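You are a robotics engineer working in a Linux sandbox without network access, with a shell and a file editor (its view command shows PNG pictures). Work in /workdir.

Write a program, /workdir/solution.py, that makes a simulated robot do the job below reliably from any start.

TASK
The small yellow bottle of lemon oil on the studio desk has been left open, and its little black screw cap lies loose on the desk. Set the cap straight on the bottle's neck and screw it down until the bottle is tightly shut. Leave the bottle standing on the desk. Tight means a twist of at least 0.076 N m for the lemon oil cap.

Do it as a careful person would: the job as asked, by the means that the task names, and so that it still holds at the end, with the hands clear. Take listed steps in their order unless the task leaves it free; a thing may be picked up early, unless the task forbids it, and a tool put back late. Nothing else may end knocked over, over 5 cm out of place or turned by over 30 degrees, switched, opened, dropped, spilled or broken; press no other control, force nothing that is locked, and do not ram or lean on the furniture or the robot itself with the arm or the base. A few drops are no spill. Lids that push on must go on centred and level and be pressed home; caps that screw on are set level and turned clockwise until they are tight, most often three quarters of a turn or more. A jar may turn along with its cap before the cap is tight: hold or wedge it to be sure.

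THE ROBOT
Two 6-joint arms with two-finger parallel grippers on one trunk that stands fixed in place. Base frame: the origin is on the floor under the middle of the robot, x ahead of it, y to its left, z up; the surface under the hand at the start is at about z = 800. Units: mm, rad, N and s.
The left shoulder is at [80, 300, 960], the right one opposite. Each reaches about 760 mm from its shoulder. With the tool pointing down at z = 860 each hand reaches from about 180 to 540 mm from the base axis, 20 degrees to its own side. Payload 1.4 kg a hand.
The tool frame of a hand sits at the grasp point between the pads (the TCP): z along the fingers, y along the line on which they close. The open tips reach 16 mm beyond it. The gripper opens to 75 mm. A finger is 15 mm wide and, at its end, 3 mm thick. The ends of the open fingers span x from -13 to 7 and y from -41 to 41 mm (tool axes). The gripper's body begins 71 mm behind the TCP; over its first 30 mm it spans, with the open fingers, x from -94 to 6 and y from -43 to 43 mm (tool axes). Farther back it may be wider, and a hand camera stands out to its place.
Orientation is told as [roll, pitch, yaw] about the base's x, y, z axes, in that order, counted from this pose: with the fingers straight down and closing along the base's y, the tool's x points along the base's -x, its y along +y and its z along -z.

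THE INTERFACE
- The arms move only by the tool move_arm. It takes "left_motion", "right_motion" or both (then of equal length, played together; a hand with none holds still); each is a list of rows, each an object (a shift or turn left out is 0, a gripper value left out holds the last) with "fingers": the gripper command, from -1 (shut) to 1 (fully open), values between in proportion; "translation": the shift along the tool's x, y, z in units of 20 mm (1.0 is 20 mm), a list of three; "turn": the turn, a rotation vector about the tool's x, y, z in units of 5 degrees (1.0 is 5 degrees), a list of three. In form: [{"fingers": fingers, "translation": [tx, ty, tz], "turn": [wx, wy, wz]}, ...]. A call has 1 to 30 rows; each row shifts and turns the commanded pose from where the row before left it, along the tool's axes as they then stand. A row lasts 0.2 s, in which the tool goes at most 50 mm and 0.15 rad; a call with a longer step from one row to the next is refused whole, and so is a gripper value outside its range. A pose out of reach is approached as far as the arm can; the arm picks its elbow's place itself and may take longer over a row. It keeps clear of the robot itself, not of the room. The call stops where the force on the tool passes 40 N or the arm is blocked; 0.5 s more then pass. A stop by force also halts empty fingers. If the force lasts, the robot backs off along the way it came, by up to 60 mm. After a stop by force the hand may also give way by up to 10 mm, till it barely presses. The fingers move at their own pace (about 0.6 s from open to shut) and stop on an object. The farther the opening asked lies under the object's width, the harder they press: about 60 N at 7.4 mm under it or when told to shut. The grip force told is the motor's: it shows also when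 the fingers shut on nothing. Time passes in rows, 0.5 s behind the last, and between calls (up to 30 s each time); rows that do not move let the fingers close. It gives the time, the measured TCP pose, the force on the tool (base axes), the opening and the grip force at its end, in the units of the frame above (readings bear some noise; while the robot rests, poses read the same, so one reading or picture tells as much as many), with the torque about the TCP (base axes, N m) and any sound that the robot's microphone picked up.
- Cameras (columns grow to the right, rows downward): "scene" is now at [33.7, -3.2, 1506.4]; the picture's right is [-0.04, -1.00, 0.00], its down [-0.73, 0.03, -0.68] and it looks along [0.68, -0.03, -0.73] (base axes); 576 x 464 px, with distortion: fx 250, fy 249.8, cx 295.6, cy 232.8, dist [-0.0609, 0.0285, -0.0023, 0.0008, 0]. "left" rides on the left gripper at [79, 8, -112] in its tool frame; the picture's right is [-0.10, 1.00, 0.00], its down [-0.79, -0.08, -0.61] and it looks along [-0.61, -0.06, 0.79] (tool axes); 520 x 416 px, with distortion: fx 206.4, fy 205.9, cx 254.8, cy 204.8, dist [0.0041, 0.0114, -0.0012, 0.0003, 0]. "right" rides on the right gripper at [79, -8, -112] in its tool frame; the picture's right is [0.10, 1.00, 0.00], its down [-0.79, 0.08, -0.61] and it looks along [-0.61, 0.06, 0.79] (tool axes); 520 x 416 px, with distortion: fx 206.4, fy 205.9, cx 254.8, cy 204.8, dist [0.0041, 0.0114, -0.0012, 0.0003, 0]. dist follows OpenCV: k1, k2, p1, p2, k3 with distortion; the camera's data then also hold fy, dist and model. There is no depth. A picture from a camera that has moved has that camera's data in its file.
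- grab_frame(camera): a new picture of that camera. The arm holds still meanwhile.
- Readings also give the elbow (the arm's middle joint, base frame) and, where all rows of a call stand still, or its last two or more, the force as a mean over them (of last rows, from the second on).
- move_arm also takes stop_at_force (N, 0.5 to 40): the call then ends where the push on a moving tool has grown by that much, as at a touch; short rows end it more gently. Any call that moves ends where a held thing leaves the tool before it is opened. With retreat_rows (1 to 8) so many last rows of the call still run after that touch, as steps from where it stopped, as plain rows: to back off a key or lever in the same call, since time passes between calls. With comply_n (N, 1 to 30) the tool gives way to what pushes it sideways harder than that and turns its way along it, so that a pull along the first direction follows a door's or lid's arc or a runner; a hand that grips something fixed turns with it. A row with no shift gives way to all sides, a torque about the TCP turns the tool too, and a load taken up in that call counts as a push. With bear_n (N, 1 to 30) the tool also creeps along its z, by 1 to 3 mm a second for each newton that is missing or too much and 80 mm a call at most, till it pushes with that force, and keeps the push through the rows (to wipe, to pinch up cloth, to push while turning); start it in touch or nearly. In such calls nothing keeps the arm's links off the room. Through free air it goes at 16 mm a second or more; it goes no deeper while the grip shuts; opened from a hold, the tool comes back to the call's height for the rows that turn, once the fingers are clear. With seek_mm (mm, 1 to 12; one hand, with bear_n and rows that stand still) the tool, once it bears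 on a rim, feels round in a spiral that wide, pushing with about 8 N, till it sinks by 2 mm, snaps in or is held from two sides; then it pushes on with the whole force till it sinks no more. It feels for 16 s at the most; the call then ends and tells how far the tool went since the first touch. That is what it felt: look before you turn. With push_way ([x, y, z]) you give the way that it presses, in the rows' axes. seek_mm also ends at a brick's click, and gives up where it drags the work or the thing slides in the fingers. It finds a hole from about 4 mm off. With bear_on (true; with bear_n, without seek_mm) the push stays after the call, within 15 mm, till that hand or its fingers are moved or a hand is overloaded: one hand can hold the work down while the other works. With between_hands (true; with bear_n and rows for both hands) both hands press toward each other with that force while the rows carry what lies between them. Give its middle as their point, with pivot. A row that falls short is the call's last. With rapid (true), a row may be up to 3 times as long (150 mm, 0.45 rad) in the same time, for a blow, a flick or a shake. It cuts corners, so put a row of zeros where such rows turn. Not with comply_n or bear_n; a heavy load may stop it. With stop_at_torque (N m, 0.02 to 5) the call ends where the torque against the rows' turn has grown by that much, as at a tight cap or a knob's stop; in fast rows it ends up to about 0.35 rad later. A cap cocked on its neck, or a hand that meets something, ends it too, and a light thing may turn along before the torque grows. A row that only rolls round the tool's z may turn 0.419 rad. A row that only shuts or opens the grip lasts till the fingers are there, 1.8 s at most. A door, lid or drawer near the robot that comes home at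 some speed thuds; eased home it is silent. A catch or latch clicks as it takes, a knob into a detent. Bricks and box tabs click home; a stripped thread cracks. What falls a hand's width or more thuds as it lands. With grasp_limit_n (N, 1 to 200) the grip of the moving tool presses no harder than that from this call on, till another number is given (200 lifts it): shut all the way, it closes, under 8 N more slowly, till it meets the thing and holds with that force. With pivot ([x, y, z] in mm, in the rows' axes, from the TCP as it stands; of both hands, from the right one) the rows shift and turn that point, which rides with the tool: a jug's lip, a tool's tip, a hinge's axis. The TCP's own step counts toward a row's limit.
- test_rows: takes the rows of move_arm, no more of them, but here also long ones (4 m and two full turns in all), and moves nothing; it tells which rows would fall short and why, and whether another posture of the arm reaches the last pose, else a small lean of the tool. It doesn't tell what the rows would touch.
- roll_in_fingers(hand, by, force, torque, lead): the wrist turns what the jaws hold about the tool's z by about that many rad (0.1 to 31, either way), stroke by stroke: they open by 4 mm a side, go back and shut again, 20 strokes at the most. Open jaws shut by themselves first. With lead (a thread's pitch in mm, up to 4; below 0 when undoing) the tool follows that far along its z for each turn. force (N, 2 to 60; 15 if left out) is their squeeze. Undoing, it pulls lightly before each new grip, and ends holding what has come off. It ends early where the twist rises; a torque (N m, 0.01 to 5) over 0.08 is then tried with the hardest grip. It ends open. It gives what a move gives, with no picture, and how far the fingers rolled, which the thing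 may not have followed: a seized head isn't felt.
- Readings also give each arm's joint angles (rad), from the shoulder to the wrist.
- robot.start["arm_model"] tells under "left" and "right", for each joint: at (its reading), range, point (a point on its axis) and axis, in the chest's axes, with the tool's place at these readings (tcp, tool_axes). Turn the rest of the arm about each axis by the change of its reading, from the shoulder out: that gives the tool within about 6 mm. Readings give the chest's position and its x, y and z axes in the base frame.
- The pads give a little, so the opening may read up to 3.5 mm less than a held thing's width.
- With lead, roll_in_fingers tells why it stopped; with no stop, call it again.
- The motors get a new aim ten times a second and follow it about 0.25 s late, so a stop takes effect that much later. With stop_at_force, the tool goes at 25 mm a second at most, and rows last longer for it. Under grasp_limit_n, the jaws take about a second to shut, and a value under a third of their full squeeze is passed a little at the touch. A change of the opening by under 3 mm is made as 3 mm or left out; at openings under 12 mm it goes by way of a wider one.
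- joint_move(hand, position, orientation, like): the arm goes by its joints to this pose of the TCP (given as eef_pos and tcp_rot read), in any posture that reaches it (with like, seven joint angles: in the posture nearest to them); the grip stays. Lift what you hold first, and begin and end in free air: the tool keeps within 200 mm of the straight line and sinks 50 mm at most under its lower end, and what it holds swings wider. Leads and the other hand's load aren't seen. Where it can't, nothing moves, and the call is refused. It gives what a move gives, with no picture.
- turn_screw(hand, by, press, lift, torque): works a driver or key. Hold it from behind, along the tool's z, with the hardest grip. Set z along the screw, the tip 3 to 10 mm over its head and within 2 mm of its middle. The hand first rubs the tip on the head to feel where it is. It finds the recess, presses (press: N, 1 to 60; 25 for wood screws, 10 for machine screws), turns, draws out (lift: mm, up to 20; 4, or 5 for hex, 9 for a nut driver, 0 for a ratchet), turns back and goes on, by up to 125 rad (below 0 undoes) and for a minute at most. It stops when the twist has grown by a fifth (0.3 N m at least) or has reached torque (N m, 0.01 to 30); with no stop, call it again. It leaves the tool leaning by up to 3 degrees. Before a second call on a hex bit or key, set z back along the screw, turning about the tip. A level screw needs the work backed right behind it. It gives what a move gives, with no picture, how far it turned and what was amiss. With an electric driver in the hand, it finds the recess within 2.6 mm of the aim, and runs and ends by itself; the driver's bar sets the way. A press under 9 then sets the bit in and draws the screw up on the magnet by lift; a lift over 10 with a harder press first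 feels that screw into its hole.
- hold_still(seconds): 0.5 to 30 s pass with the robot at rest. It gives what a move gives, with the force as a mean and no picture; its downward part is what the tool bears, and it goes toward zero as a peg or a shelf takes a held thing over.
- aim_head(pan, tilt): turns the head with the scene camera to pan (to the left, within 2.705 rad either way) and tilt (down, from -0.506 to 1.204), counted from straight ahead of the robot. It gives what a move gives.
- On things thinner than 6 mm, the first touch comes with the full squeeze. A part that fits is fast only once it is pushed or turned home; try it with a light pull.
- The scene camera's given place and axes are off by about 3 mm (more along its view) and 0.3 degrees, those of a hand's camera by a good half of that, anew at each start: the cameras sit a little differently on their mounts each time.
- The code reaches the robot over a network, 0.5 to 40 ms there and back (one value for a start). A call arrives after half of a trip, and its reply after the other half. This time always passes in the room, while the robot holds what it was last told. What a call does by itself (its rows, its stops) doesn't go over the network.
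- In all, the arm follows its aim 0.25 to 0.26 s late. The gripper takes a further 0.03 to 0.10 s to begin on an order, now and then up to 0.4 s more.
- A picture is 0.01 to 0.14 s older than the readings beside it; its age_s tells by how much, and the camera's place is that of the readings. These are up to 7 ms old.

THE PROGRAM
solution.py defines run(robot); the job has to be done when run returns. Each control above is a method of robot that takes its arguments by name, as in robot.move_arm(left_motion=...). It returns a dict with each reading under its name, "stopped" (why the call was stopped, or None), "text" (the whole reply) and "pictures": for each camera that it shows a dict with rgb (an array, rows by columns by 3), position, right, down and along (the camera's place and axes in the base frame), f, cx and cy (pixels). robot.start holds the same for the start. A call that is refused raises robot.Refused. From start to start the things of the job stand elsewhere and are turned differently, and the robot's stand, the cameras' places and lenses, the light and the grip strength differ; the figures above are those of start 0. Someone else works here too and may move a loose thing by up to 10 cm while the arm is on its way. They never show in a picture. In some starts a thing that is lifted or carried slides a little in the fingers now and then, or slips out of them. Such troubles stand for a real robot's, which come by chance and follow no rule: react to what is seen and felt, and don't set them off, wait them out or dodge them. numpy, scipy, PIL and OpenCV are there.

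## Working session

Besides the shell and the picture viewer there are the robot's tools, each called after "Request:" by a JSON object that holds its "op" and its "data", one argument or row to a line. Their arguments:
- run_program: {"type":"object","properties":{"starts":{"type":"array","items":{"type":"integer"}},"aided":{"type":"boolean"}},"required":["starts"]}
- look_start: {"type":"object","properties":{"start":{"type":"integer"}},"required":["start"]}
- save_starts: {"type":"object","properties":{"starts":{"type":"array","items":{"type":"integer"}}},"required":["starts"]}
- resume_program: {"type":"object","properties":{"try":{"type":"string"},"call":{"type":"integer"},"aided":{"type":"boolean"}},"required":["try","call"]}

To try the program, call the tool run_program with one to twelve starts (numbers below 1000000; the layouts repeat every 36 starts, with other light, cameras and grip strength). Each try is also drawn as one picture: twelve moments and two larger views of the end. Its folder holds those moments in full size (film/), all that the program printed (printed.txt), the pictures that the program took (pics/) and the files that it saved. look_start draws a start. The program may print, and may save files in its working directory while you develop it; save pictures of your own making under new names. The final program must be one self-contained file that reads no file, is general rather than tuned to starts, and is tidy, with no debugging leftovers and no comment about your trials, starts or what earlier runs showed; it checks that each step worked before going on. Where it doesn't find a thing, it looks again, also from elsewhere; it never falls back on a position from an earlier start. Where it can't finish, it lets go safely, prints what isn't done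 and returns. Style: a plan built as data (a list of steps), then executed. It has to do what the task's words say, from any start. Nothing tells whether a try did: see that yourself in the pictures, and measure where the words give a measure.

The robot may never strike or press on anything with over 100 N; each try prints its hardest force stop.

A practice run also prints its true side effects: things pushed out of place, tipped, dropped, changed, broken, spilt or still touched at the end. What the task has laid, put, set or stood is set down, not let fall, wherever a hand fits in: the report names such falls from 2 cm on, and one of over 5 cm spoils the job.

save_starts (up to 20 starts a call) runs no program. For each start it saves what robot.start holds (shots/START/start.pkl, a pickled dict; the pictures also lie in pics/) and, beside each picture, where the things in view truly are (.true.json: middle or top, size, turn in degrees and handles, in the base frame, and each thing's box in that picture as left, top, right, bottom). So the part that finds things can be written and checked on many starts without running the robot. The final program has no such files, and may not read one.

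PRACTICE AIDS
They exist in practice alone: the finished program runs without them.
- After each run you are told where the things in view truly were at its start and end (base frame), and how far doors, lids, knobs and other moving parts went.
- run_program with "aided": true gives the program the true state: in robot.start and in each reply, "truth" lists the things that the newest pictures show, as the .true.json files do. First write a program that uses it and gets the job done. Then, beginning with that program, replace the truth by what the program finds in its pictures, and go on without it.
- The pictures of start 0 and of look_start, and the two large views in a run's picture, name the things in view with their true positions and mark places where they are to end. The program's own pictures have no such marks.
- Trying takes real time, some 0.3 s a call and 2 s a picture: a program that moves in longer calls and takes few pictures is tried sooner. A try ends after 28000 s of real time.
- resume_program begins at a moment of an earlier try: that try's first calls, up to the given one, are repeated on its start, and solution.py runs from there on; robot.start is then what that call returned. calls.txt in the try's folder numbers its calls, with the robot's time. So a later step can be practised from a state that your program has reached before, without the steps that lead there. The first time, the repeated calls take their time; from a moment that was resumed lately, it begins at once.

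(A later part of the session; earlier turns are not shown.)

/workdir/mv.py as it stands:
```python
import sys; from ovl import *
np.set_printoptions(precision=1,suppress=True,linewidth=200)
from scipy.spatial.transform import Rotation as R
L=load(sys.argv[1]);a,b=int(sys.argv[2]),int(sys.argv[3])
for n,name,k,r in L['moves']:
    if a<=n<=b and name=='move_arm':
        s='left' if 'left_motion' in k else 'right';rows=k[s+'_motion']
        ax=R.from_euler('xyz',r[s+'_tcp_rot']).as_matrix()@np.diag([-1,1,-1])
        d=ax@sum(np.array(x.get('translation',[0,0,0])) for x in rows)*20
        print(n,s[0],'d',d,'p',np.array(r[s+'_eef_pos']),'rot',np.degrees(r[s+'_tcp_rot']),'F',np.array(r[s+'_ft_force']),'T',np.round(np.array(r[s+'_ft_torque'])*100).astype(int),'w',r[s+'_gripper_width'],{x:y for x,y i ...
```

```bash
cd /workdir; python mv.py 25.5 25 37 | cut -c1-130; echo; python mv.py 25.21 23 34 | cut -c1-130; echo; python mv.py 25.21 64 82 | cut -c1-130; echo; python mv.py 25.0 22 40 | cut -c1-130; grep -E "^    fit|pic" runs/025_start21/log.txt | sed -n 12,36p
```

```text
25 r d [ 0.7  1.5 -2.9] p [409.4 -46.1 836.1] rot [  0.3 -50.   37. ] F [-3.1 -1.7  1.2] T [-5  4 -5] w 75.1 
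26 r d [0. 0. 0.] p [410.8 -44.2 837.1] rot [ -0.2 -50.4  37.6] F [-2.2 -1.6  1.4] T [-1 10  0] w 42.7 {'grasp_limit_n': 30}
27 r d [ 0.3  0.2 12. ] p [407.9 -47.8 838. ] rot [  0.  -49.   37.2] F [ 1.   1.4 -3.2] T [-3 -6 -8] w 42.7 
28 r d [ 2.8  3.6 11.1] p [409.8 -45.5 847.4] rot [ -0.4 -49.6  37.8] F [ 0.8 -0.3 -2.4] T [ 6 -1  1] w 42.7 
29 r d [-34.5  29.2   0.7] p [380.8 -12.6 852.4] rot [ -0.3 -50.7  42.5] F [ 3.7  1.  -1.4] T [-5  6  4] w 42.9 
30 r d [-38.3  27.   -3.5] p [347.3  18.7 853. ] rot [ -0.5 -51.   48.1] F [ 2.8  2.1 -0.6] T [-10  11  12] w 42.9 
31 r d [ 0.  0. -4.] p [347.5  19.  852.7] rot [ -0.5 -51.4  48.1] F [0.9 0.5 1.9] T [-12  12   5] w 42.9 
32 r d [ 0.  0. -4.] p [347.8  19.3 852.7] rot [ -0.5 -51.8  48.1] F [ 1.3 -1.4  1.9] T [-13  12   6] w 42.9 
33 r d [ 0.  0. -4.] p [349.8  21.8 852.7] rot [ -0.5 -52.7  48.1] F [ 0.9 -0.3  4.3] T [-14  11   7] w 42.9 
34 r d [ 0.   0.1 -4. ] p [351.9  23.6 852.8] rot [ -0.4 -53.8  48.1] F [-0.6 -0.2  4.5] T [-18  14   2] w 42.9 
35 r d [ 0.1  0.1 12. ] p [349.7  21.2 853.1] rot [ -0.4 -52.9  48. ] F [ 0.2  0.8 -4.2] T [ 7 -9 -1] w 42.9 
36 r d [0. 0. 0.] p [347.5  19.2 850.9] rot [ -0.4 -52.   48. ] F [ 0.6 -0.3 -0.8] T [ 4 -6 -7] w 74.8 
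37 r d [-20.1 -22.6  51.8] p [329.5  -0.4 905.6] rot [ -0.4 -52.3  48.3] F [ 3.   4.5 -1.7] T [ 8 -5 -1] w 74.8 

23 r d [ 1.7  4.  -0.8] p [574.7  72.2 833.7] rot [  0.  -50.   36.9] F [-6.  -5.4  1. ] T [-1 -2  1] w 75.1 
24 r d [0. 0. 0.] p [575.4  74.1 834.7] rot [  0.1 -50.5  36.8] F [-5.9 -4.   1.1] T [ 4 -9  6] w 43.0 {'grasp_limit_n': 30}
25 r d [ 0.1  0.1 12. ] p [574.   73.3 835.4] rot [  0.1 -49.7  36.8] F [-2.8 -2.1 -0.8] T [  4 -11   0] w 43.0 
26 r d [ 1.4  0.8 11.3] p [574.   72.2 836.2] rot [  0.1 -49.6  36.7] F [ 6.5  4.1 -3.5] T [  7 -14   0] w 43.0 
27 r d [ 1.6  2.  10.5] p [570.8  70.7 837.2] rot [  0.2 -48.6  36.7] F [ 2.1  1.9 -4.8] T [  6 -14   1] w 43.0 
28 l d [0. 0. 0.] p [291.6 259.1 958.5] rot [ 0.1 -0.3 -9.8] F [-3.7  0.8 -1.1] T [ 1 -2 -1] w 75.1 
29 r d [ 0.  0. -4.] p [571.   70.4 837.4] rot [  0.2 -48.7  36.7] F [ 6.   3.8 -2.5] T [-5  1 -1] w 43.0 
30 r d [ 0.  0. -4.] p [571.9  71.6 838.2] rot [  0.2 -49.1  36.7] F [ 8.   5.6 -2.9] T [-14   7   0] w 43.0 
31 r d [ 0.  0. -4.] p [572.7  72.1 838.4] rot [  0.1 -49.4  36.8] F [ 2.8  2.2 -0.6] T [-7  8  2] w 43.0 
32 r d [ 0.  0. -4.] p [574.2  72.2 839.1] rot [  0.1 -49.8  36.7] F [-2.2 -2.   0.5] T [-10  12  -2] w 43.0 
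33 r d [ 0.2  0.1 12. ] p [571.2  71.2 837.4] rot [  0.2 -48.9  36.8] F [ 2.7  0.6 -4.3] T [ 2 -5  3] w 43.0 
34 r d [0. 0. 0.] p [571.   70.3 835.9] rot [  0.1 -48.7  36.8] F [-1.2 -2.1 -0.9] T [ 0 -1  2] w 75.1 

64 r d [ 0.8 -1.5  1.2] p [570.8  64.9 834.2] rot [  0.2 -50.2  36.6] F [ 3.6  3.3 -3.1] T [ 0  4 -2] w 75.1 
65 r d [0. 0. 0.] p [570.1  65.1 834.8] rot [ -0.1 -50.1  36.8] F [ 1.4  1.7 -0.2] T [12 -8  2] w 43.4 {'grasp_limit_n': 30}
66 r d [ 0.3  0.2 12. ] p [565.8  62.3 836. ] rot [  0.  -48.6  36.8] F [ 0.9 -0.1 -1.8] T [ 8 -5  1] w 43.4 
67 r d [ 4.2  2.8 10.8] p [567.7  63.2 843.9] rot [ -0.3 -49.1  36.8] F [ 1.8  1.7 -2.6] T [-2  5 -1] w 43.4 
68 r d [2.4 1.9 2.9] p [570.1  64.8 847.6] rot [ -0.2 -49.9  36.7] F [-3.5 -2.6 -3. ] T [ 4 -6  4] w 43.4 
69 r d [-14.9  35.8  -0. ] p [562.3 102.2 867.7] rot [ -0.3 -52.4  39.1] F [-7.3 -7.4 -1.7] T [ 2 -5  4] w 43.4 
70 r d [-21.8  33.8 -21.1] p [541.7 136.8 847. ] rot [ -0.3 -50.   42.4] F [-8.6 -8.6 -1. ] T [-2 -2 -8] w 43.4 
71 r d [-29.8  28.2  -0.1] p [513.1 167.1 846.7] rot [ -0.3 -49.8  46. ] F [-5.4 -6.3 -0.9] T [ 3 -3  6] w 43.4 
72 r d [-29.8  27.3   0.3] p [484.3 194.6 847.2] rot [  0.1 -50.   49.3] F [-1.  -1.7 -0.4] T [-5  0  4] w 43.4 
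73 r d [-29.8  29.1  -0.4] p [456.3 225.2 846.8] rot [  0.1 -50.2  52.9] F [5.1 5.5 0.4] T [-13   7  -3] w 43.4 
74 r d [ 0.  0. -4.] p [456.  226.1 846.5] rot [  0.1 -50.4  52.9] F [-0.9 -1.  -0.1] T [-6  7 -1] w 43.4 
75 r d [-0. -0. -4.] p [455.8 225.7 842.5] rot [  0.1 -50.3  52.9] F [ 0.7  0.9 -0.2] T [-6  3 -3] w 43.4 
76 r d [-0. -0. -4.] p [456.7 225.7 838.3] rot [  0.1 -50.3  52.9] F [-0.7 -0.8  0.5] T [-5  6 -4] w 43.4 
77 r d [ 0.  0. -4.] p [457.3 227.4 837.2] rot [  0.1 -50.9  52.9] F [2.3 2.5 0.4] T [-14   7   1] w 43.4 
78 r d [ 0.  0. -4.] p [457.6 228.2 837. ] rot [  0.1 -51.1  52.9] F [-1.4 -2.2  1.7] T [-16   7  -4] w 43.4 
79 r d [ 0.  0. -4.] p [458.6 228.9 836.9] rot [  0.1 -51.4  52.9] F [1.1 1.5 1.8] T [-13  14  -1] w 43.4 
80 r d [ 0.  0. -4.] p [459.8 230.3 836.8] rot [  0.1 -52.   52.9] F [-2.6 -2.4  3.1] T [-16  11   0] w 43.4 
81 r d [-0. -0. 12.] p [459.6 230.6 837.2] rot [  0.1 -52.   52.9] F [-4.3 -5.4  0.1] T [10 -3  3] w 43.4 
82 r d [0. 0. 0.] p [460.8 228.8 836.5] rot [ -0.8 -51.7  53.1] F [-3.1 -4.3 -0.2] T [ 0 -6 -4] w 75.1 

22 r d [-0.5  0.6 -0.7] p [ 456.  -210.9  840. ] rot [  0.  -50.1  13.1] F [-3.  -2.2  0.1] T [-6  4  2] w 74.9 
23 r d [0. 0. 0.] p [ 458.  -210.2  841.1] rot [  0.1 -50.2  13. ] F [-2.6 -0.4  0.4] T [  0 -14   4] w 42.1 {'grasp_limit_n': 30}
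24 r d [ 0.4  0.1 12. ] p [ 452.5 -211.6  842. ] rot [  0.2 -48.2  13. ] F [-0.4 -0.5 -4.7] T [  1 -10  -4] w 42.1 
25 r d [ 5.1  1.3 11.3] p [ 457.9 -210.6  853.9] rot [  0.1 -50.3  12.9] F [ 0.2  0.  -3.2] T [ 2 -2 -2] w 42.5 
26 r d [-7.  44.9 -0.2] p [ 454.5 -166.7  858. ] rot [ -0.3 -50.5  19. ] F [-2.1 -1.6 -0.7] T [ 3  1 -2] w 41.3 
27 r d [-8.  46.2 -4.4] p [ 450.4 -120.3  855. ] rot [ -0.4 -50.1  25.1] F [-0.7 -1.4 -1.7] T [ 3 -8 11] w 41.3 
28 r d [-8.  45.1 -1.3] p [445.  -75.5 854.3] rot [ -0.2 -50.3  30.6] F [-2.4 -3.2  2.1] T [-5  9 -1] w 41.3 
29 r d [-6.4 45.7 -0.8] p [442.4 -30.1 854.9] rot [ -0.1 -50.1  35.3] F [-5.1 -6.   0.8] T [ 9 -9  7] w 41.3 
30 r d [-8.1 45.5 -1.4] p [436.7  15.4 855.4] rot [ -0.2 -50.2  40.1] F [-4.5 -4.4 -0.2] T [ 10 -11  -6] w 41.3 
31 r d [-6.2 45.4 -1.9] p [432.7  61.8 855.9] rot [ -0.3 -50.6  44.2] F [-2.7 -4.3 -0.9] T [  6 -10   3] w 41.3 
32 r d [-6.5 44.3 -2.5] p [430.4 106.7 856.7] rot [  0.1 -50.4  47.8] F [-4.8 -5.1  0.3] T [ 8 -6 -5] w 41.3 
33 r d [-8.  44.7 -3.4] p [426.2 152.9 857.4] rot [ -0.2 -50.7  51.1] F [-2.6 -4.1  1.8] T [-2  8  5] w 41.3 
34 r d [-7.5 43.8 -4.4] p [422.7 192.4 857.9] rot [ -0.4 -50.5  53.6] F [-3.8 -7.   1.8] T [-1 -5 -1] w 41.3 
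35 r d [-0.  0. -4.] p [422.8 192.6 857.8] rot [ -0.3 -50.5  53.6] F [-2.6 -6.2  3.4] T [-2  1 -4] w 41.3 
36 r d [ 0.  0. -4.] p [422.8 192.6 857.9] rot [ -0.3 -50.5  53.6] F [-2.6 -6.   3.2] T [-4  2 -2] w 41.3 
37 r d [ 0.  0. -4.] p [422.8 192.7 857.9] rot [ -0.3 -50.5  53.6] F [-3.8 -6.1  2.2] T [-3  5 -1] w 41.3 
38 r d [ 0.  0. -4.] p [422.8 192.7 857.9] rot [ -0.3 -50.5  53.6] F [-3.3 -5.7  2.9] T [-4  4 -4] w 41.3 
39 r d [ 0.1  0.1 12. ] p [421.5 191.7 858.2] rot [ -0.2 -49.8  53.6] F [-2.7 -4.9 -0.5] T [  5 -10  -4] w 41.3 
40 r d [0. 0. 0.] p [422.2 190.9 858.6] rot [ -0.3 -49.8  53.5] F [-0.5  0.8  0.5] T [0 0 0] w 74.9 
    fit6 bottle [562.8  56.3 790. ] ax[-0.5  1. ] q0.88
 pic5 @51 right b[560, 66, 852] t0 y75 c[480, 90, 811] t0 y-90
    fit7 bottle [566.6  61.8 791.2] ax[-1.8 -0.2] q0.74
 pic6 @88 scene b[452, 230, 852] t0 y91 c[480, 90, 811] t0 y-90
    fit8 bottle [447.9 232.5 800. ] ax[ 0. -0.] q0.73
    fit9 cap [475.9  92.2 800. ] ax[-0. -0.] q1.00
 pic7 @94 left b[452, 230, 852] t0 y91 c[480, 90, 811] t0 y-90
 pic8 @96 left b[452, 230, 852] t0 y91 c[480, 90, 811] t0 y-90
    fit10 cap [482.5  92.7 796.8] ax[-1.6 -0.9] q1.00
 pic9 @100 left b[452, 230, 852] t0 y91 c[480, 90, 811] t0 y-90
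    fit11 cap [483.1  90.9 796.9] ax[-1.7 -1.7] q1.00
== pick the cap up @ 121
 pic10 @126 left b[452, 230, 852] t0 y91 c[429, 115, 811] t0 y-90
    fit12 bottle [456.1 236.7 804.4] ax[-0.3 -3.3] q0.83
 pic11 @128 left b[452, 230, 852] t0 y91 c[429, 115, 811] t0 y-90
    fit13 cap [429.9 115.4 799. ] ax[-0.9  0.3] q1.00
 pic12 @134 left b[452, 230, 852] t0 y91 c[429, 115, 811] t0 y-90
    fit14 cap [430.  113.6 798.4] ax[-0.8  0.4] q1.00
 pic13 @143 left b[452, 230, 852] t0 y91 c[464, 252, 946] t2 y6
    fit15 bottle [448.3 231.6 791.6] ax[1.7 0.4] q0.95
 pic14 @147 left b[452, 230, 852] t0 y91 c[457, 244, 940] t1 y7
    fit16 bottle [452.4 231.  791.7] ax[ 0.1 -0.2] q0.92
 pic16 @155 scene b[452, 230, 852] t0 y91 c[291, 255, 952] t0 y-73
    fit18 bottle [447.8 231.9 799.9] ax[-0. -0.] q0.88
== pick the cap up @ 155
```

```bash
cd /workdir; ls; wc -l src/*.py; cat src/a_vision.py
```

```text
cal.py
calib.py
collect.py
e1.py
e10.py
e11.py
e12.py
e2.py
e3.py
e4.py
e5.py
e6.py
e7.py
e8.py
e9.py
early.pkl
ev.py
fr.py
fr2.py
g.py
k2.py
kin.py
kp.py
last.sh
lib.py
mk.sh
mont.py
mv.py
o2.py
o3.py
ov.py
ovl.py
pics
pp.py
pr.py
rep.sh
room.py
runs
sh.py
shots
solution.py
src
start0
t_free.py
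t_scene.py
tab.py
vis.py
x1.py
z.py
  253 src/a_vision.py
  138 src/b_arm.py
  323 src/c_job.py
   66 src/z_dev.py
  780 total
"""Screw the black cap onto the lemon oil bottle.

The right hand stands the bottle where the left hand can work upright above it.
The left hand sets the cap on the neck by its own camera, runs it down in
strokes and tightens it while it presses the bottle onto the desk.
Units: mm, N, N m; angles in degrees.
"""
from collections import namedtuple

import cv2
import numpy as np
from scipy.ndimage import gaussian_filter1d, map_coordinates
from scipy.spatial.transform import Rotation

DESK = 800.0
UP = np.array([0.0, 0.0, 1.0])


# ---------------------------------------------------------------- geometry

def unit(vector):
    return vector / np.linalg.norm(vector, axis=-1, keepdims=True)


def heading(yaw):
    return np.array([np.cos(np.radians(yaw)), np.sin(np.radians(yaw)), 0.0])


def tipped(axis):
    """The shortest rotation that takes the vertical to this axis."""
    return Rotation.align_vectors([axis], [UP])[0].as_matrix()


def angle_between(a, b):
    return np.degrees(np.arccos(np.clip(unit(a) @ unit(b), -1, 1)))


def square(middle, reach, pitch):
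    """A level grid of points around the middle."""
    marks = np.arange(-reach, reach + 1, pitch)
    x, y = np.meshgrid(marks, marks)
    return middle + np.column_stack([x.ravel(), y.ravel(), np.zeros(x.size)])


def nearest_on_way(start, end, points):
    way = end - start
    share = np.clip((points - start) @ way / max(way @ way, 1e-6), 0, 1)
    return start + np.multiply.outer(share, way)


def level_distance(a, b):
    return np.linalg.norm((a - b)[..., :2], axis=-1)


class Pose(namedtuple('Pose', 'foot axis')):
    """Where a round thing is: the middle of its bottom, and its axis."""

    def at(self, height):
        return self.foot + height * self.axis

    def carry(self, points):
        return self.foot + points @ tipped(self.axis).T


class Shape:
    """A round thing made of convex parts, each a list of (radius, height)."""

    def __init__(self, name, colour, lone, *parts):
        self.name, self.colour, self.lone = name, colour, lone
        self.radius, self.body = max(parts[0])
        self.height = parts[-1][-1][1]
        ring = np.array([heading(yaw) for yaw in range(0, 360, 6)])
        self.parts = [np.vstack([r * ring + h * UP for r, h in part]) for part in parts]

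    def solids(self, pose):
        return [pose.carry(part) for part in self.parts]


BOTTLE = Shape('bottle', 'yellow', 0.5, [(22.2, 0), (23, 2), (23, 69.8), (9.8, 86.3)],
               [(7.9, 86.3), (7.9, 104)], [(7.9, 104)])
CAP = Shape('cap', 'black', 1.5, [(11, 0), (11, 21), (10, 22)])
DESK_PITCH = 4
EDGE_NOISE = 0.6
DESK_GRID = square(np.array([460, -40, DESK]), 280, DESK_PITCH)


# ------------------------------------------------------------------ vision

class View:
    """One picture with its camera, and what in it is hidden by the own hand."""

    def __init__(self, picture, lean=np.eye(3), pivot=np.zeros(3)):
        self.rgb = picture['rgb'].astype(np.float32)
        self.origin = pivot + lean @ (np.array(picture['position']) - pivot)
        axes = [picture['right'], picture['down'], picture['along']]
        self.axes = Rotation.from_matrix(axes).as_matrix() @ lean.T
        self.focal = np.array([picture['f'], picture.get('fy', picture['f'])])
        self.centre = np.array([picture['cx'], picture['cy']])
        self.distortion = picture.get('dist', [0] * 5)
        self.hidden = np.zeros(self.rgb.shape[:2], np.uint8)
        r, g, b = cv2.split(cv2.GaussianBlur(self.rgb, (0, 0), 0.7))
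        warmth = np.log(np.maximum(r - b, 0) + 12)
        self.maps = {'yellow': np.clip((2 * g - r - b) / (r + g + b + 30) / 0.15, -0.3, 1),
                     'black': (np.log(100) - warmth) / 1.5}

    def project(self, points):
        local = (points - self.origin) @ self.axes.T
        flat = local[..., :2] / np.maximum(local[..., 2:], 1)
        x, y = np.moveaxis(np.clip(flat, -2, 2), -1, 0)
        k1, k2, p1, p2, k3 = self.distortion
        rr = x * x + y * y
        gain = 1 + rr * (k1 + rr * (k2 + rr * k3))
        bent = [x * gain + 2 * p1 * x * y + p2 * (rr + 2 * x * x),
                y * gain + 2 * p2 * x * y + p1 * (rr + 2 * y * y)]
        return np.stack(bent, -1) * self.focal + self.centre

    def mask(self, solids, margin):
        """The pixels covered by convex solids, each given by its corners."""
        mask = np.zeros_like(self.hidden)
        for corners in solids:
            hull = cv2.convexHull(np.round(self.project(corners)).astype(np.int32))
            cv2.fillConvexPoly(mask, hull, 1)
        return cv2.dilate(mask, cv2.getStructuringElement(cv2.MORPH_ELLIPSE, (2 * margin + 1,) * 2))


def sample(image, pixels, outside=0.0):
    where = [pixels[..., 1], pixels[..., 0]]
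    return map_coordinates(image, where, output=np.float32, order=1, cval=outside)


def search(view, shape, feet):
    """How well the shape, standing upright, shows at each of these places."""
    sight = unit(feet + shape.body / 2 * UP - view.origin)
    across = unit(np.cross(sight, UP))
    frames = np.stack([across, np.cross(UP, across), np.cross(across, sight), 0 * sight + UP], 1)
    r, h, gap = shape.radius, shape.body, 6
    inside = [(s * r, 0, 0, level * h) for s in (-0.6, 0, 0.6) for level in (0.2, 0.5, 0.8)]
    inside += [(s * r, -0.5 * r, 0, 0.1 * h) for s in (-0.4, 0.4)]
    inside += [(s * r, 0.2 * r, 0, h) for s in (-0.4, 0.4)]
    around = [(s * (r + gap), 0, 0, level * h) for s in (-1, 1) for level in (0, 0.5, 1)]
    around += [(x * (r + gap), -y * r, -y * gap, 0) for x, y, _ in map(heading, (45, 90, 135))]
    around += [(x * (r + gap), y * r, y * gap, h) for x, y, _ in map(heading, (45, 135))]
    around += [(0, r, gap, shape.height)]

    def colours(offsets):
        pixels = view.project(feet[:, None] + np.array(offsets) @ frames)
        seen = sample(view.hidden, pixels, outside=1) < 0.5
        return np.ma.array(sample(view.maps[shape.colour], pixels), mask=~seen)

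    inner, outer = colours(inside), colours(around)
    score = inner.mean(1) - outer.mean(1) - shape.lone * outer.std(1)
    return np.where((inner.count(1) >= 9) & (outer.count(1) >= 7), score.filled(-1), -1)


def outline(view, shape, pose, hidden):
    """Visible points of the parts' outlines, in the shape's frame.

    Also gives their normals in the picture, and which of them lie before another part.
    Of those, only the rim of a flat top shows well enough to be used.
    """
    solids, found = shape.solids(pose), []
    from_above = angle_between(view.origin - pose.at(shape.height), pose.axis) < 70
    for index, part in enumerate(shape.parts):
        pixels = view.project(solids[index])
        hull = cv2.convexHull(pixels.astype(np.float32), returnPoints=False)[:, 0]
        hull = np.append(hull, hull[0])
        edges = np.diff(pixels[hull], axis=0)
        run = np.append(0, np.cumsum(np.linalg.norm(edges, axis=1)))
        marks = np.arange(0.5, run[-1], 1.5)
        points = np.column_stack([np.interp(marks, run, column) for column in part[hull].T])
        normals = unit(edges[np.searchsorted(run, marks) - 1] @ [[0, -1], [1, 0]])
        pixels = view.project(pose.carry(points))
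        inner = sample(view.mask(solids[:index], 0), pixels + 1.5 * normals) > 0.5
        covered = sample(hidden | view.mask(solids[index + 1:], 1), pixels, outside=1) > 0.5
        seen = ~covered & (~inner | (from_above and np.ptp(part[:, 2]) == 0))
        found.append((points[seen], normals[seen], inner[seen]))
    return [np.concatenate(column) for column in zip(*found)]


def find_edges(view, shape, pixels, normals, inner, reach):
    """How far out along each normal the shape's edge lies, and how clear it is (0 to 1)."""
    steps = np.arange(-reach - 2, reach + 2.01, 0.25)
    lines = pixels[:, None] + steps[:, None] * normals[:, None]
    colour = np.stack([sample(channel, lines) for channel in cv2.split(view.rgb)], -1)
    slope = np.linalg.norm(gaussian_filter1d(colour, 2.5, axis=1, order=1), axis=-1) * 4
    member = sample(view.maps[shape.colour], lines)
    drop = np.clip(member[:, :-16] - member[:, 16:], 0, 0.6) / 0.6
    drop[inner] = reach <= 3
    before, here, after = slope[:, 7:-9], slope[:, 8:-8], slope[:, 9:-7]
    clarity = ((here >= before) & (here > after)) * drop * here ** 2 / (here ** 2 + 80)
    best = np.arange(len(pixels)), clarity.argmax(1)
    bend = np.maximum(2 * here - before - after, 1e-3)[best]
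    shift = np.clip((after - before)[best] / bend / 2, -0.5, 0.5)
    return steps[8:-8][best[1]] + 0.25 * shift, clarity[best]


def fit(view, shape, guess, spread, covered=()):
    """Refine a pose by the outline; gives it with the share of the outline that agrees.

    spread tells how far off the guess may be: sideways, in height and in tilt.
    """
    def placed(change):
        return Pose(guess.foot + change[:3], unit(guess.axis + np.append(change[3:], 0)))

    hidden = view.hidden | view.mask(covered, 2)
    prior = np.diag(np.array([spread[0], spread[0], spread[1], *np.radians([spread[2]] * 2)]) ** -2.0)
    change = np.zeros(5)
    for reach in (7, 5, 3, 2, 1.5):
        points, normals, inner = outline(view, shape, placed(change), hidden)
        if np.sum(~inner) < 12:
            return guess, 0.0
        pixels = view.project(placed(change).carry(points))
        offsets, clarity = find_edges(view, shape, pixels, normals, inner, reach)
        edges = pixels + offsets[:, None] * normals

        def misses(trial):
            return np.sum((view.project(placed(trial).carry(points)) - edges) * normals, axis=1)

        miss = misses(change)
        slopes = np.column_stack([(misses(change + d) - miss) / 1e-3 for d in 1e-3 * np.eye(5)])
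        for _ in range(6):
            weighted = slopes.T * clarity / (1 + (miss / (0.25 * reach)) ** 2) / EDGE_NOISE ** 2
            step = -np.linalg.solve(weighted @ slopes + prior, weighted @ miss + prior @ change)
            change, miss = change + step, miss + slopes @ step
    return placed(change), np.mean(((np.abs(miss) < 0.8) & (clarity > 0.05))[~inner])


def find(view, shape, feet, spread, covered=()):
    """The pose of the shape, if it stands at one of these places, else None."""
    scores = search(view, shape, feet)
    best, best_merit = None, 0.2
    for _ in range(3):
        foot, score = feet[scores.argmax()], scores.max()
        if score <= best_merit:
            break
        pose, support = fit(view, shape, Pose(foot, UP), spread, covered)
        if score * support > best_merit:
            best, best_merit = pose, score * support
        scores = np.where(level_distance(feet, foot) < 1.5 * shape.radius, -1, scores)
    return best


def free_room(view, bottle, cap):
    """For each point of DESK_GRID, the distance to the desk's edge or to any other thing."""
    ours = view.mask(BOTTLE.solids(bottle) + (CAP.solids(cap) if cap else []), 3)
    pixels = view.project(DESK_GRID)
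    warmth = sample(view.rgb[..., 0] - view.rgb[..., 2], pixels)
    wood = warmth > 0.45 * np.percentile(warmth, 70)
    side = int(np.sqrt(len(DESK_GRID)))
    free = (wood | (sample(ours, pixels) > 0)).reshape(side, side).astype(np.uint8)
    room = cv2.distanceTransform(free, cv2.DIST_L2, 5) * DESK_PITCH
    patches = cv2.connectedComponents((room > 20).astype(np.uint8))[1].ravel()
    return room.ravel() * (patches == patches[room.argmax()])
```

```bash
cd /workdir; cat src/b_arm.py; cat src/z_dev.py; cat mk.sh
```

```text
# -------------------------------------------------------------------- arms

class Trouble(Exception):
    """A step did not have the effect that it should have."""


DOWNWARD = np.diag([-1.0, 1.0, -1.0])
FULL_OPENING = 75


def facing(yaw, lean=0):
    """Tool axes: fingers down, leaning out toward yaw, with the camera on the other side."""
    return Rotation.from_euler('yz', [-lean, yaw], degrees=True).as_matrix() @ DOWNWARD


class Arm:
    """One soft arm. It is steered from its readings, levelled by what its camera sees."""

    def __init__(self, robot, side):
        self.robot, self.side, self.reading = robot, side, robot.start
        shoulder = np.add(robot.start['arm_model'][side]['point'][0], robot.start['chest position'])
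        self.base = np.array([*shoulder[:2], DESK])
        self.levelling = np.eye(3)
        self.holding = None

    def read(self, name):
        return np.array(self.reading[f'{self.side}_{name}'], float)

    @property
    def position(self):
        return self.read('eef_pos')

    @property
    def read_axes(self):
        return Rotation.from_euler('xyz', self.read('tcp_rot')).as_matrix() @ DOWNWARD

    @property
    def axes(self):
        return self.levelling @ self.read_axes

    def reach(self, points):
        return level_distance(points, self.base)

    def bearing(self, point):
        x, y, _ = point - self.base
        return np.degrees(np.arctan2(y, x))

    def ahead(self, yaw, reach, height):
        return self.base + reach * heading(yaw) + height * UP

    def play(self, rows, **options):
        try:
            self.reading = self.robot.move_arm(**{f'{self.side}_motion': rows}, **options)
        except self.robot.Refused as refusal:
            raise Trouble(f'the {self.side} arm refused a move: {refusal}')
        if self.holding and not self.holds(self.holding):
            lost, self.holding = self.holding, None
            raise Trouble(f'the {lost.name} is not in the fingers')
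        if self.reading['stopped']:
            raise Trouble(f'the {self.side} arm was stopped: {self.reading["stopped"]}')

    def holds(self, shape):
        return 0.8 < self.read('gripper_width') / (2 * shape.radius) < 1.13

    def shift(self, offset, turn=np.zeros(3), pace=20, **options):
        """Shift the commanded pose in the base frame, and turn it about the tool's axes."""
        count = int(max(np.linalg.norm(offset) / pace, np.linalg.norm(turn) / 0.1)) + 1
        axes, rows = self.read_axes, []
        for _ in range(count):
            rows.append({'translation': list(offset @ axes / count / 20),
                         'turn': list(np.degrees(turn) / count / 5)})
            axes = axes @ Rotation.from_rotvec(turn / count).as_matrix()
        for first in range(0, count, 30):
            self.play(rows[first:first + 30], **options)

    def turn_to(self, axes):
        return Rotation.from_matrix(self.axes.T @ axes).as_rotvec()

    def move(self, position, axes, pace=20):
        self.shift(position - self.position, self.turn_to(axes), pace)
        if np.linalg.norm(position - self.position) > 30:
            raise Trouble(f'the {self.side} arm fell short of its way')

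    def settle(self, position, axes, within=1.5, pace=20):
        """Move, then take out what friction and sag have left."""
        self.move(position, axes, pace)
        added = np.zeros(3)
        for _ in range(12):
            miss = position - self.position
            if np.linalg.norm(miss) < within or np.linalg.norm(added) > 20:
                break
            self.shift(miss, self.turn_to(axes))
            added += miss
        if np.linalg.norm(position - self.position) > within + 3:
            raise Trouble(f'the {self.side} arm does not get to its place')

    def lower(self):
        """Go down until something bears the tool, so that it no longer follows its command."""
        heights = [self.position[2]]
        while len(heights) < 5 or heights[-5] - heights[-1] > 1.5:
            if heights[-1] < DESK:
                raise Trouble(f'the {self.side} hand meets nothing on its way down')
            self.shift(-4 * UP)
            heights.append(self.position[2])
        self.shift(12 * UP)

    def open(self, width=FULL_OPENING):
        self.holding = None
        self.play([{'fingers': 2 * width / FULL_OPENING - 1}])

    def grip(self, shape, force):
        self.play([{'fingers': -1}, {}, {}], grasp_limit_n=force)
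        if not self.holds(shape):
            raise Trouble(f'the fingers missed the {shape.name}')
        self.holding = shape

    def look(self):
        self.play([{}])
        picture = self.robot.grab_frame(camera=self.side)['pictures'][self.side]
        view = View(picture, self.levelling, self.position)
        half = self.read('gripper_width') / 2
        fingers = [[(x, side * (half + y), z) for x, y, z in FINGER] for side in (-1, 1)]
        view.hidden = view.mask([self.position + np.array(corners) @ self.axes.T
                                 for corners in fingers + [PALM]], 3)
        return view

    def level_by(self, bottle):
        """The standing bottle shows the true vertical. Gives its pose after the correction."""
        back = tipped(bottle.axis).T
        self.levelling = back @ self.levelling
        return Pose(self.position + back @ (bottle.foot - self.position), UP)


FINGER = [(5, 0, 14), (-5, 0, 14), (5, 3, 14), (-5, 3, 14), (6, 0, -70), (6, 26, -45), (6, 26, -70),
          (-60, 0, -30), (-85, 0, -45), (-85, 26, -45), (-85, 0, -70)]
PALM = [(x, y, z) for x in (-94, 8) for y in (-50, 50) for z in (-68, -100)]


# ======================= development logging =======================
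import builtins, pickle, functools, traceback
np.set_printoptions(precision=1, suppress=True, linewidth=170)
_f = open('log.txt', 'w'); _L = {'pics': [], 'fits': []}; _S = {'calls': 0, 'truth': ''}
def _log(*a):
    if not _S.get('quiet') or 'aim_cap' in a[0] or '!' in a[0]: builtins.print(*a, file=_f, flush=True)
def print(*a): builtins.print(*a); _log('PRINT', *a)
class _Proxy:
    def __init__(s, r): s._r = r; s.start = r.start; s.Refused = r.Refused
    def __getattr__(s, n):
        f = getattr(s._r, n)
        def g(**k):
            _S['calls'] += 1; r = f(**k)
            if n == 'grab_frame':
                t = {x['name'][10:]: x for x in r.get('truth') or [] if 'lemon' in x['name']}
                _L['pics'].append((k['camera'], r['pictures'][k['camera']], t))
                _log(f" pic{len(_L['pics'])-1} @{_S['calls']} {k['camera']}", *[f"{a[0]}{[int(c) for c in v['centre']]} t{v['tilt']} y{int(v['yaw'])}" for a, v in t.items()])
            elif 'text' in r:
                e = [l for l in r['text'].split('\n') if not l.startswith(('left_', 'right_', 'chest', 'head', 'time', 'left joints', 'right joints'))]
                if e and 'bear_n' not in k and n == 'move_arm': _log('   !', ' | '.join(x[:200] for x in e))
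                _L.setdefault('moves', []).append((_S['calls'], n, k, {a: b for a, b in r.items() if a not in ('pictures', 'truth', 'arm_model')}))
            return r
        return g
_fit = fit
def fit(view, shape, guess, spread, covered=()):
    p, q = _fit(view, shape, guess, spread, covered)
    _L['fits'].append(dict(pic=len(_L['pics']) - 1, shape=shape.name, guess=tuple(guess), spread=spread, covered=covered, pose=tuple(p), q=q, origin=view.origin, axes=view.axes, hidden=np.packbits(view.hidden)))
    if _L['pics'][-1][0] != 'scene' or q > .5: _log(f"    fit{len(_L['fits'])-1} {shape.name} {p.foot} ax{np.degrees(p.axis[:2])} q{q:.2f}")
    return p, q
def _wrap(cls, name, show):
    f = getattr(cls, name)
    @functools.wraps(f)
    def g(s, *a, **k):
        c = _S['calls']; r = f(s, *a, **k); _log(f"  {name} @{c}-{_S['calls']}", show(s, r, *a, **k)); return r
    setattr(cls, name, g)
_wrap(Arm, 'lower', lambda s, r, *a, **k: f'{s.position} F{s.read("ft_force")}')
_wrap(Arm, 'grip', lambda s, r, *a, **k: f'{s.side} {s.position} w{s.read("gripper_width")} lev{np.degrees(s.levelling[:2, 2])}')
_wrap(Job, 'see_capped_bottle', lambda s, r: f'{r:.2f}')
def _aim(s, r):
    c = Pose(*_L['fits'][-2]['pose']); u = unit((c.foot - _L['fits'][-2]['origin']) * [1, 1, 0]); M = np.array([u, np.cross(UP, u), UP]); t = _L['pics'][-1][2]
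    tr = M @ (np.array(t['bottle']['centre']) - t['cap']['centre'] + [0, 0, 63]) if len(t) == 2 else ''
    _L.setdefault('aims', []).append((M @ r, tr, s.false_gap, len(_L['fits']) - 1))
    return f"p{len(_L['pics'])-1} f{len(_L['fits'])-1} way{M @ r} true{tr} cap{(c.foot - s.left.position) @ s.left.axes} q{_L['fits'][-2]['q']:.1f},{_L['fits'][-1]['q']:.1f} fg{s.false_gap:.1f}"
_wrap(Job, 'aim_cap', _aim)
def _quiet(f):
    def g(*a):
        _S['quiet'] = True
        try: return f(*a)
        finally: _S['quiet'] = False
    return g
Job.aim_cap = _quiet(Job.aim_cap)
def _tw(s, r, *a, **k):
    m = [x for x in _L['moves'] if x[1] == 'move_arm'][-26:]
    return f'{r:.3f} Tz ' + ' '.join(('*' if 'bear_n' in x[2] else '') + str(round(100 * x[3]['left_ft_torque'][2])) for x in m)
_wrap(Job, 'stroke', _tw)
def _step(name, f):
    def g(job): _log('==', name, '@', _S['calls']); return f(job)
    return g
PLAN = [(p[0], _step(p[0], p[1]), *p[2:]) for p in PLAN]
_run = run
def run(robot):
    try: _run(_Proxy(robot))
    except Exception: _log(traceback.format_exc()); raise
    finally: pickle.dump(_L, open('log.pkl', 'wb'))
#!/bin/bash
cd /workdir
if [ "$1" = final ]; then cat src/a_vision.py src/b_arm.py src/c_job.py > solution.py
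else cat src/a_vision.py src/b_arm.py src/c_job.py src/z_dev.py $1 > solution.py; fi
python -c "import ast;ast.parse(open('/workdir/solution.py').read())"
```

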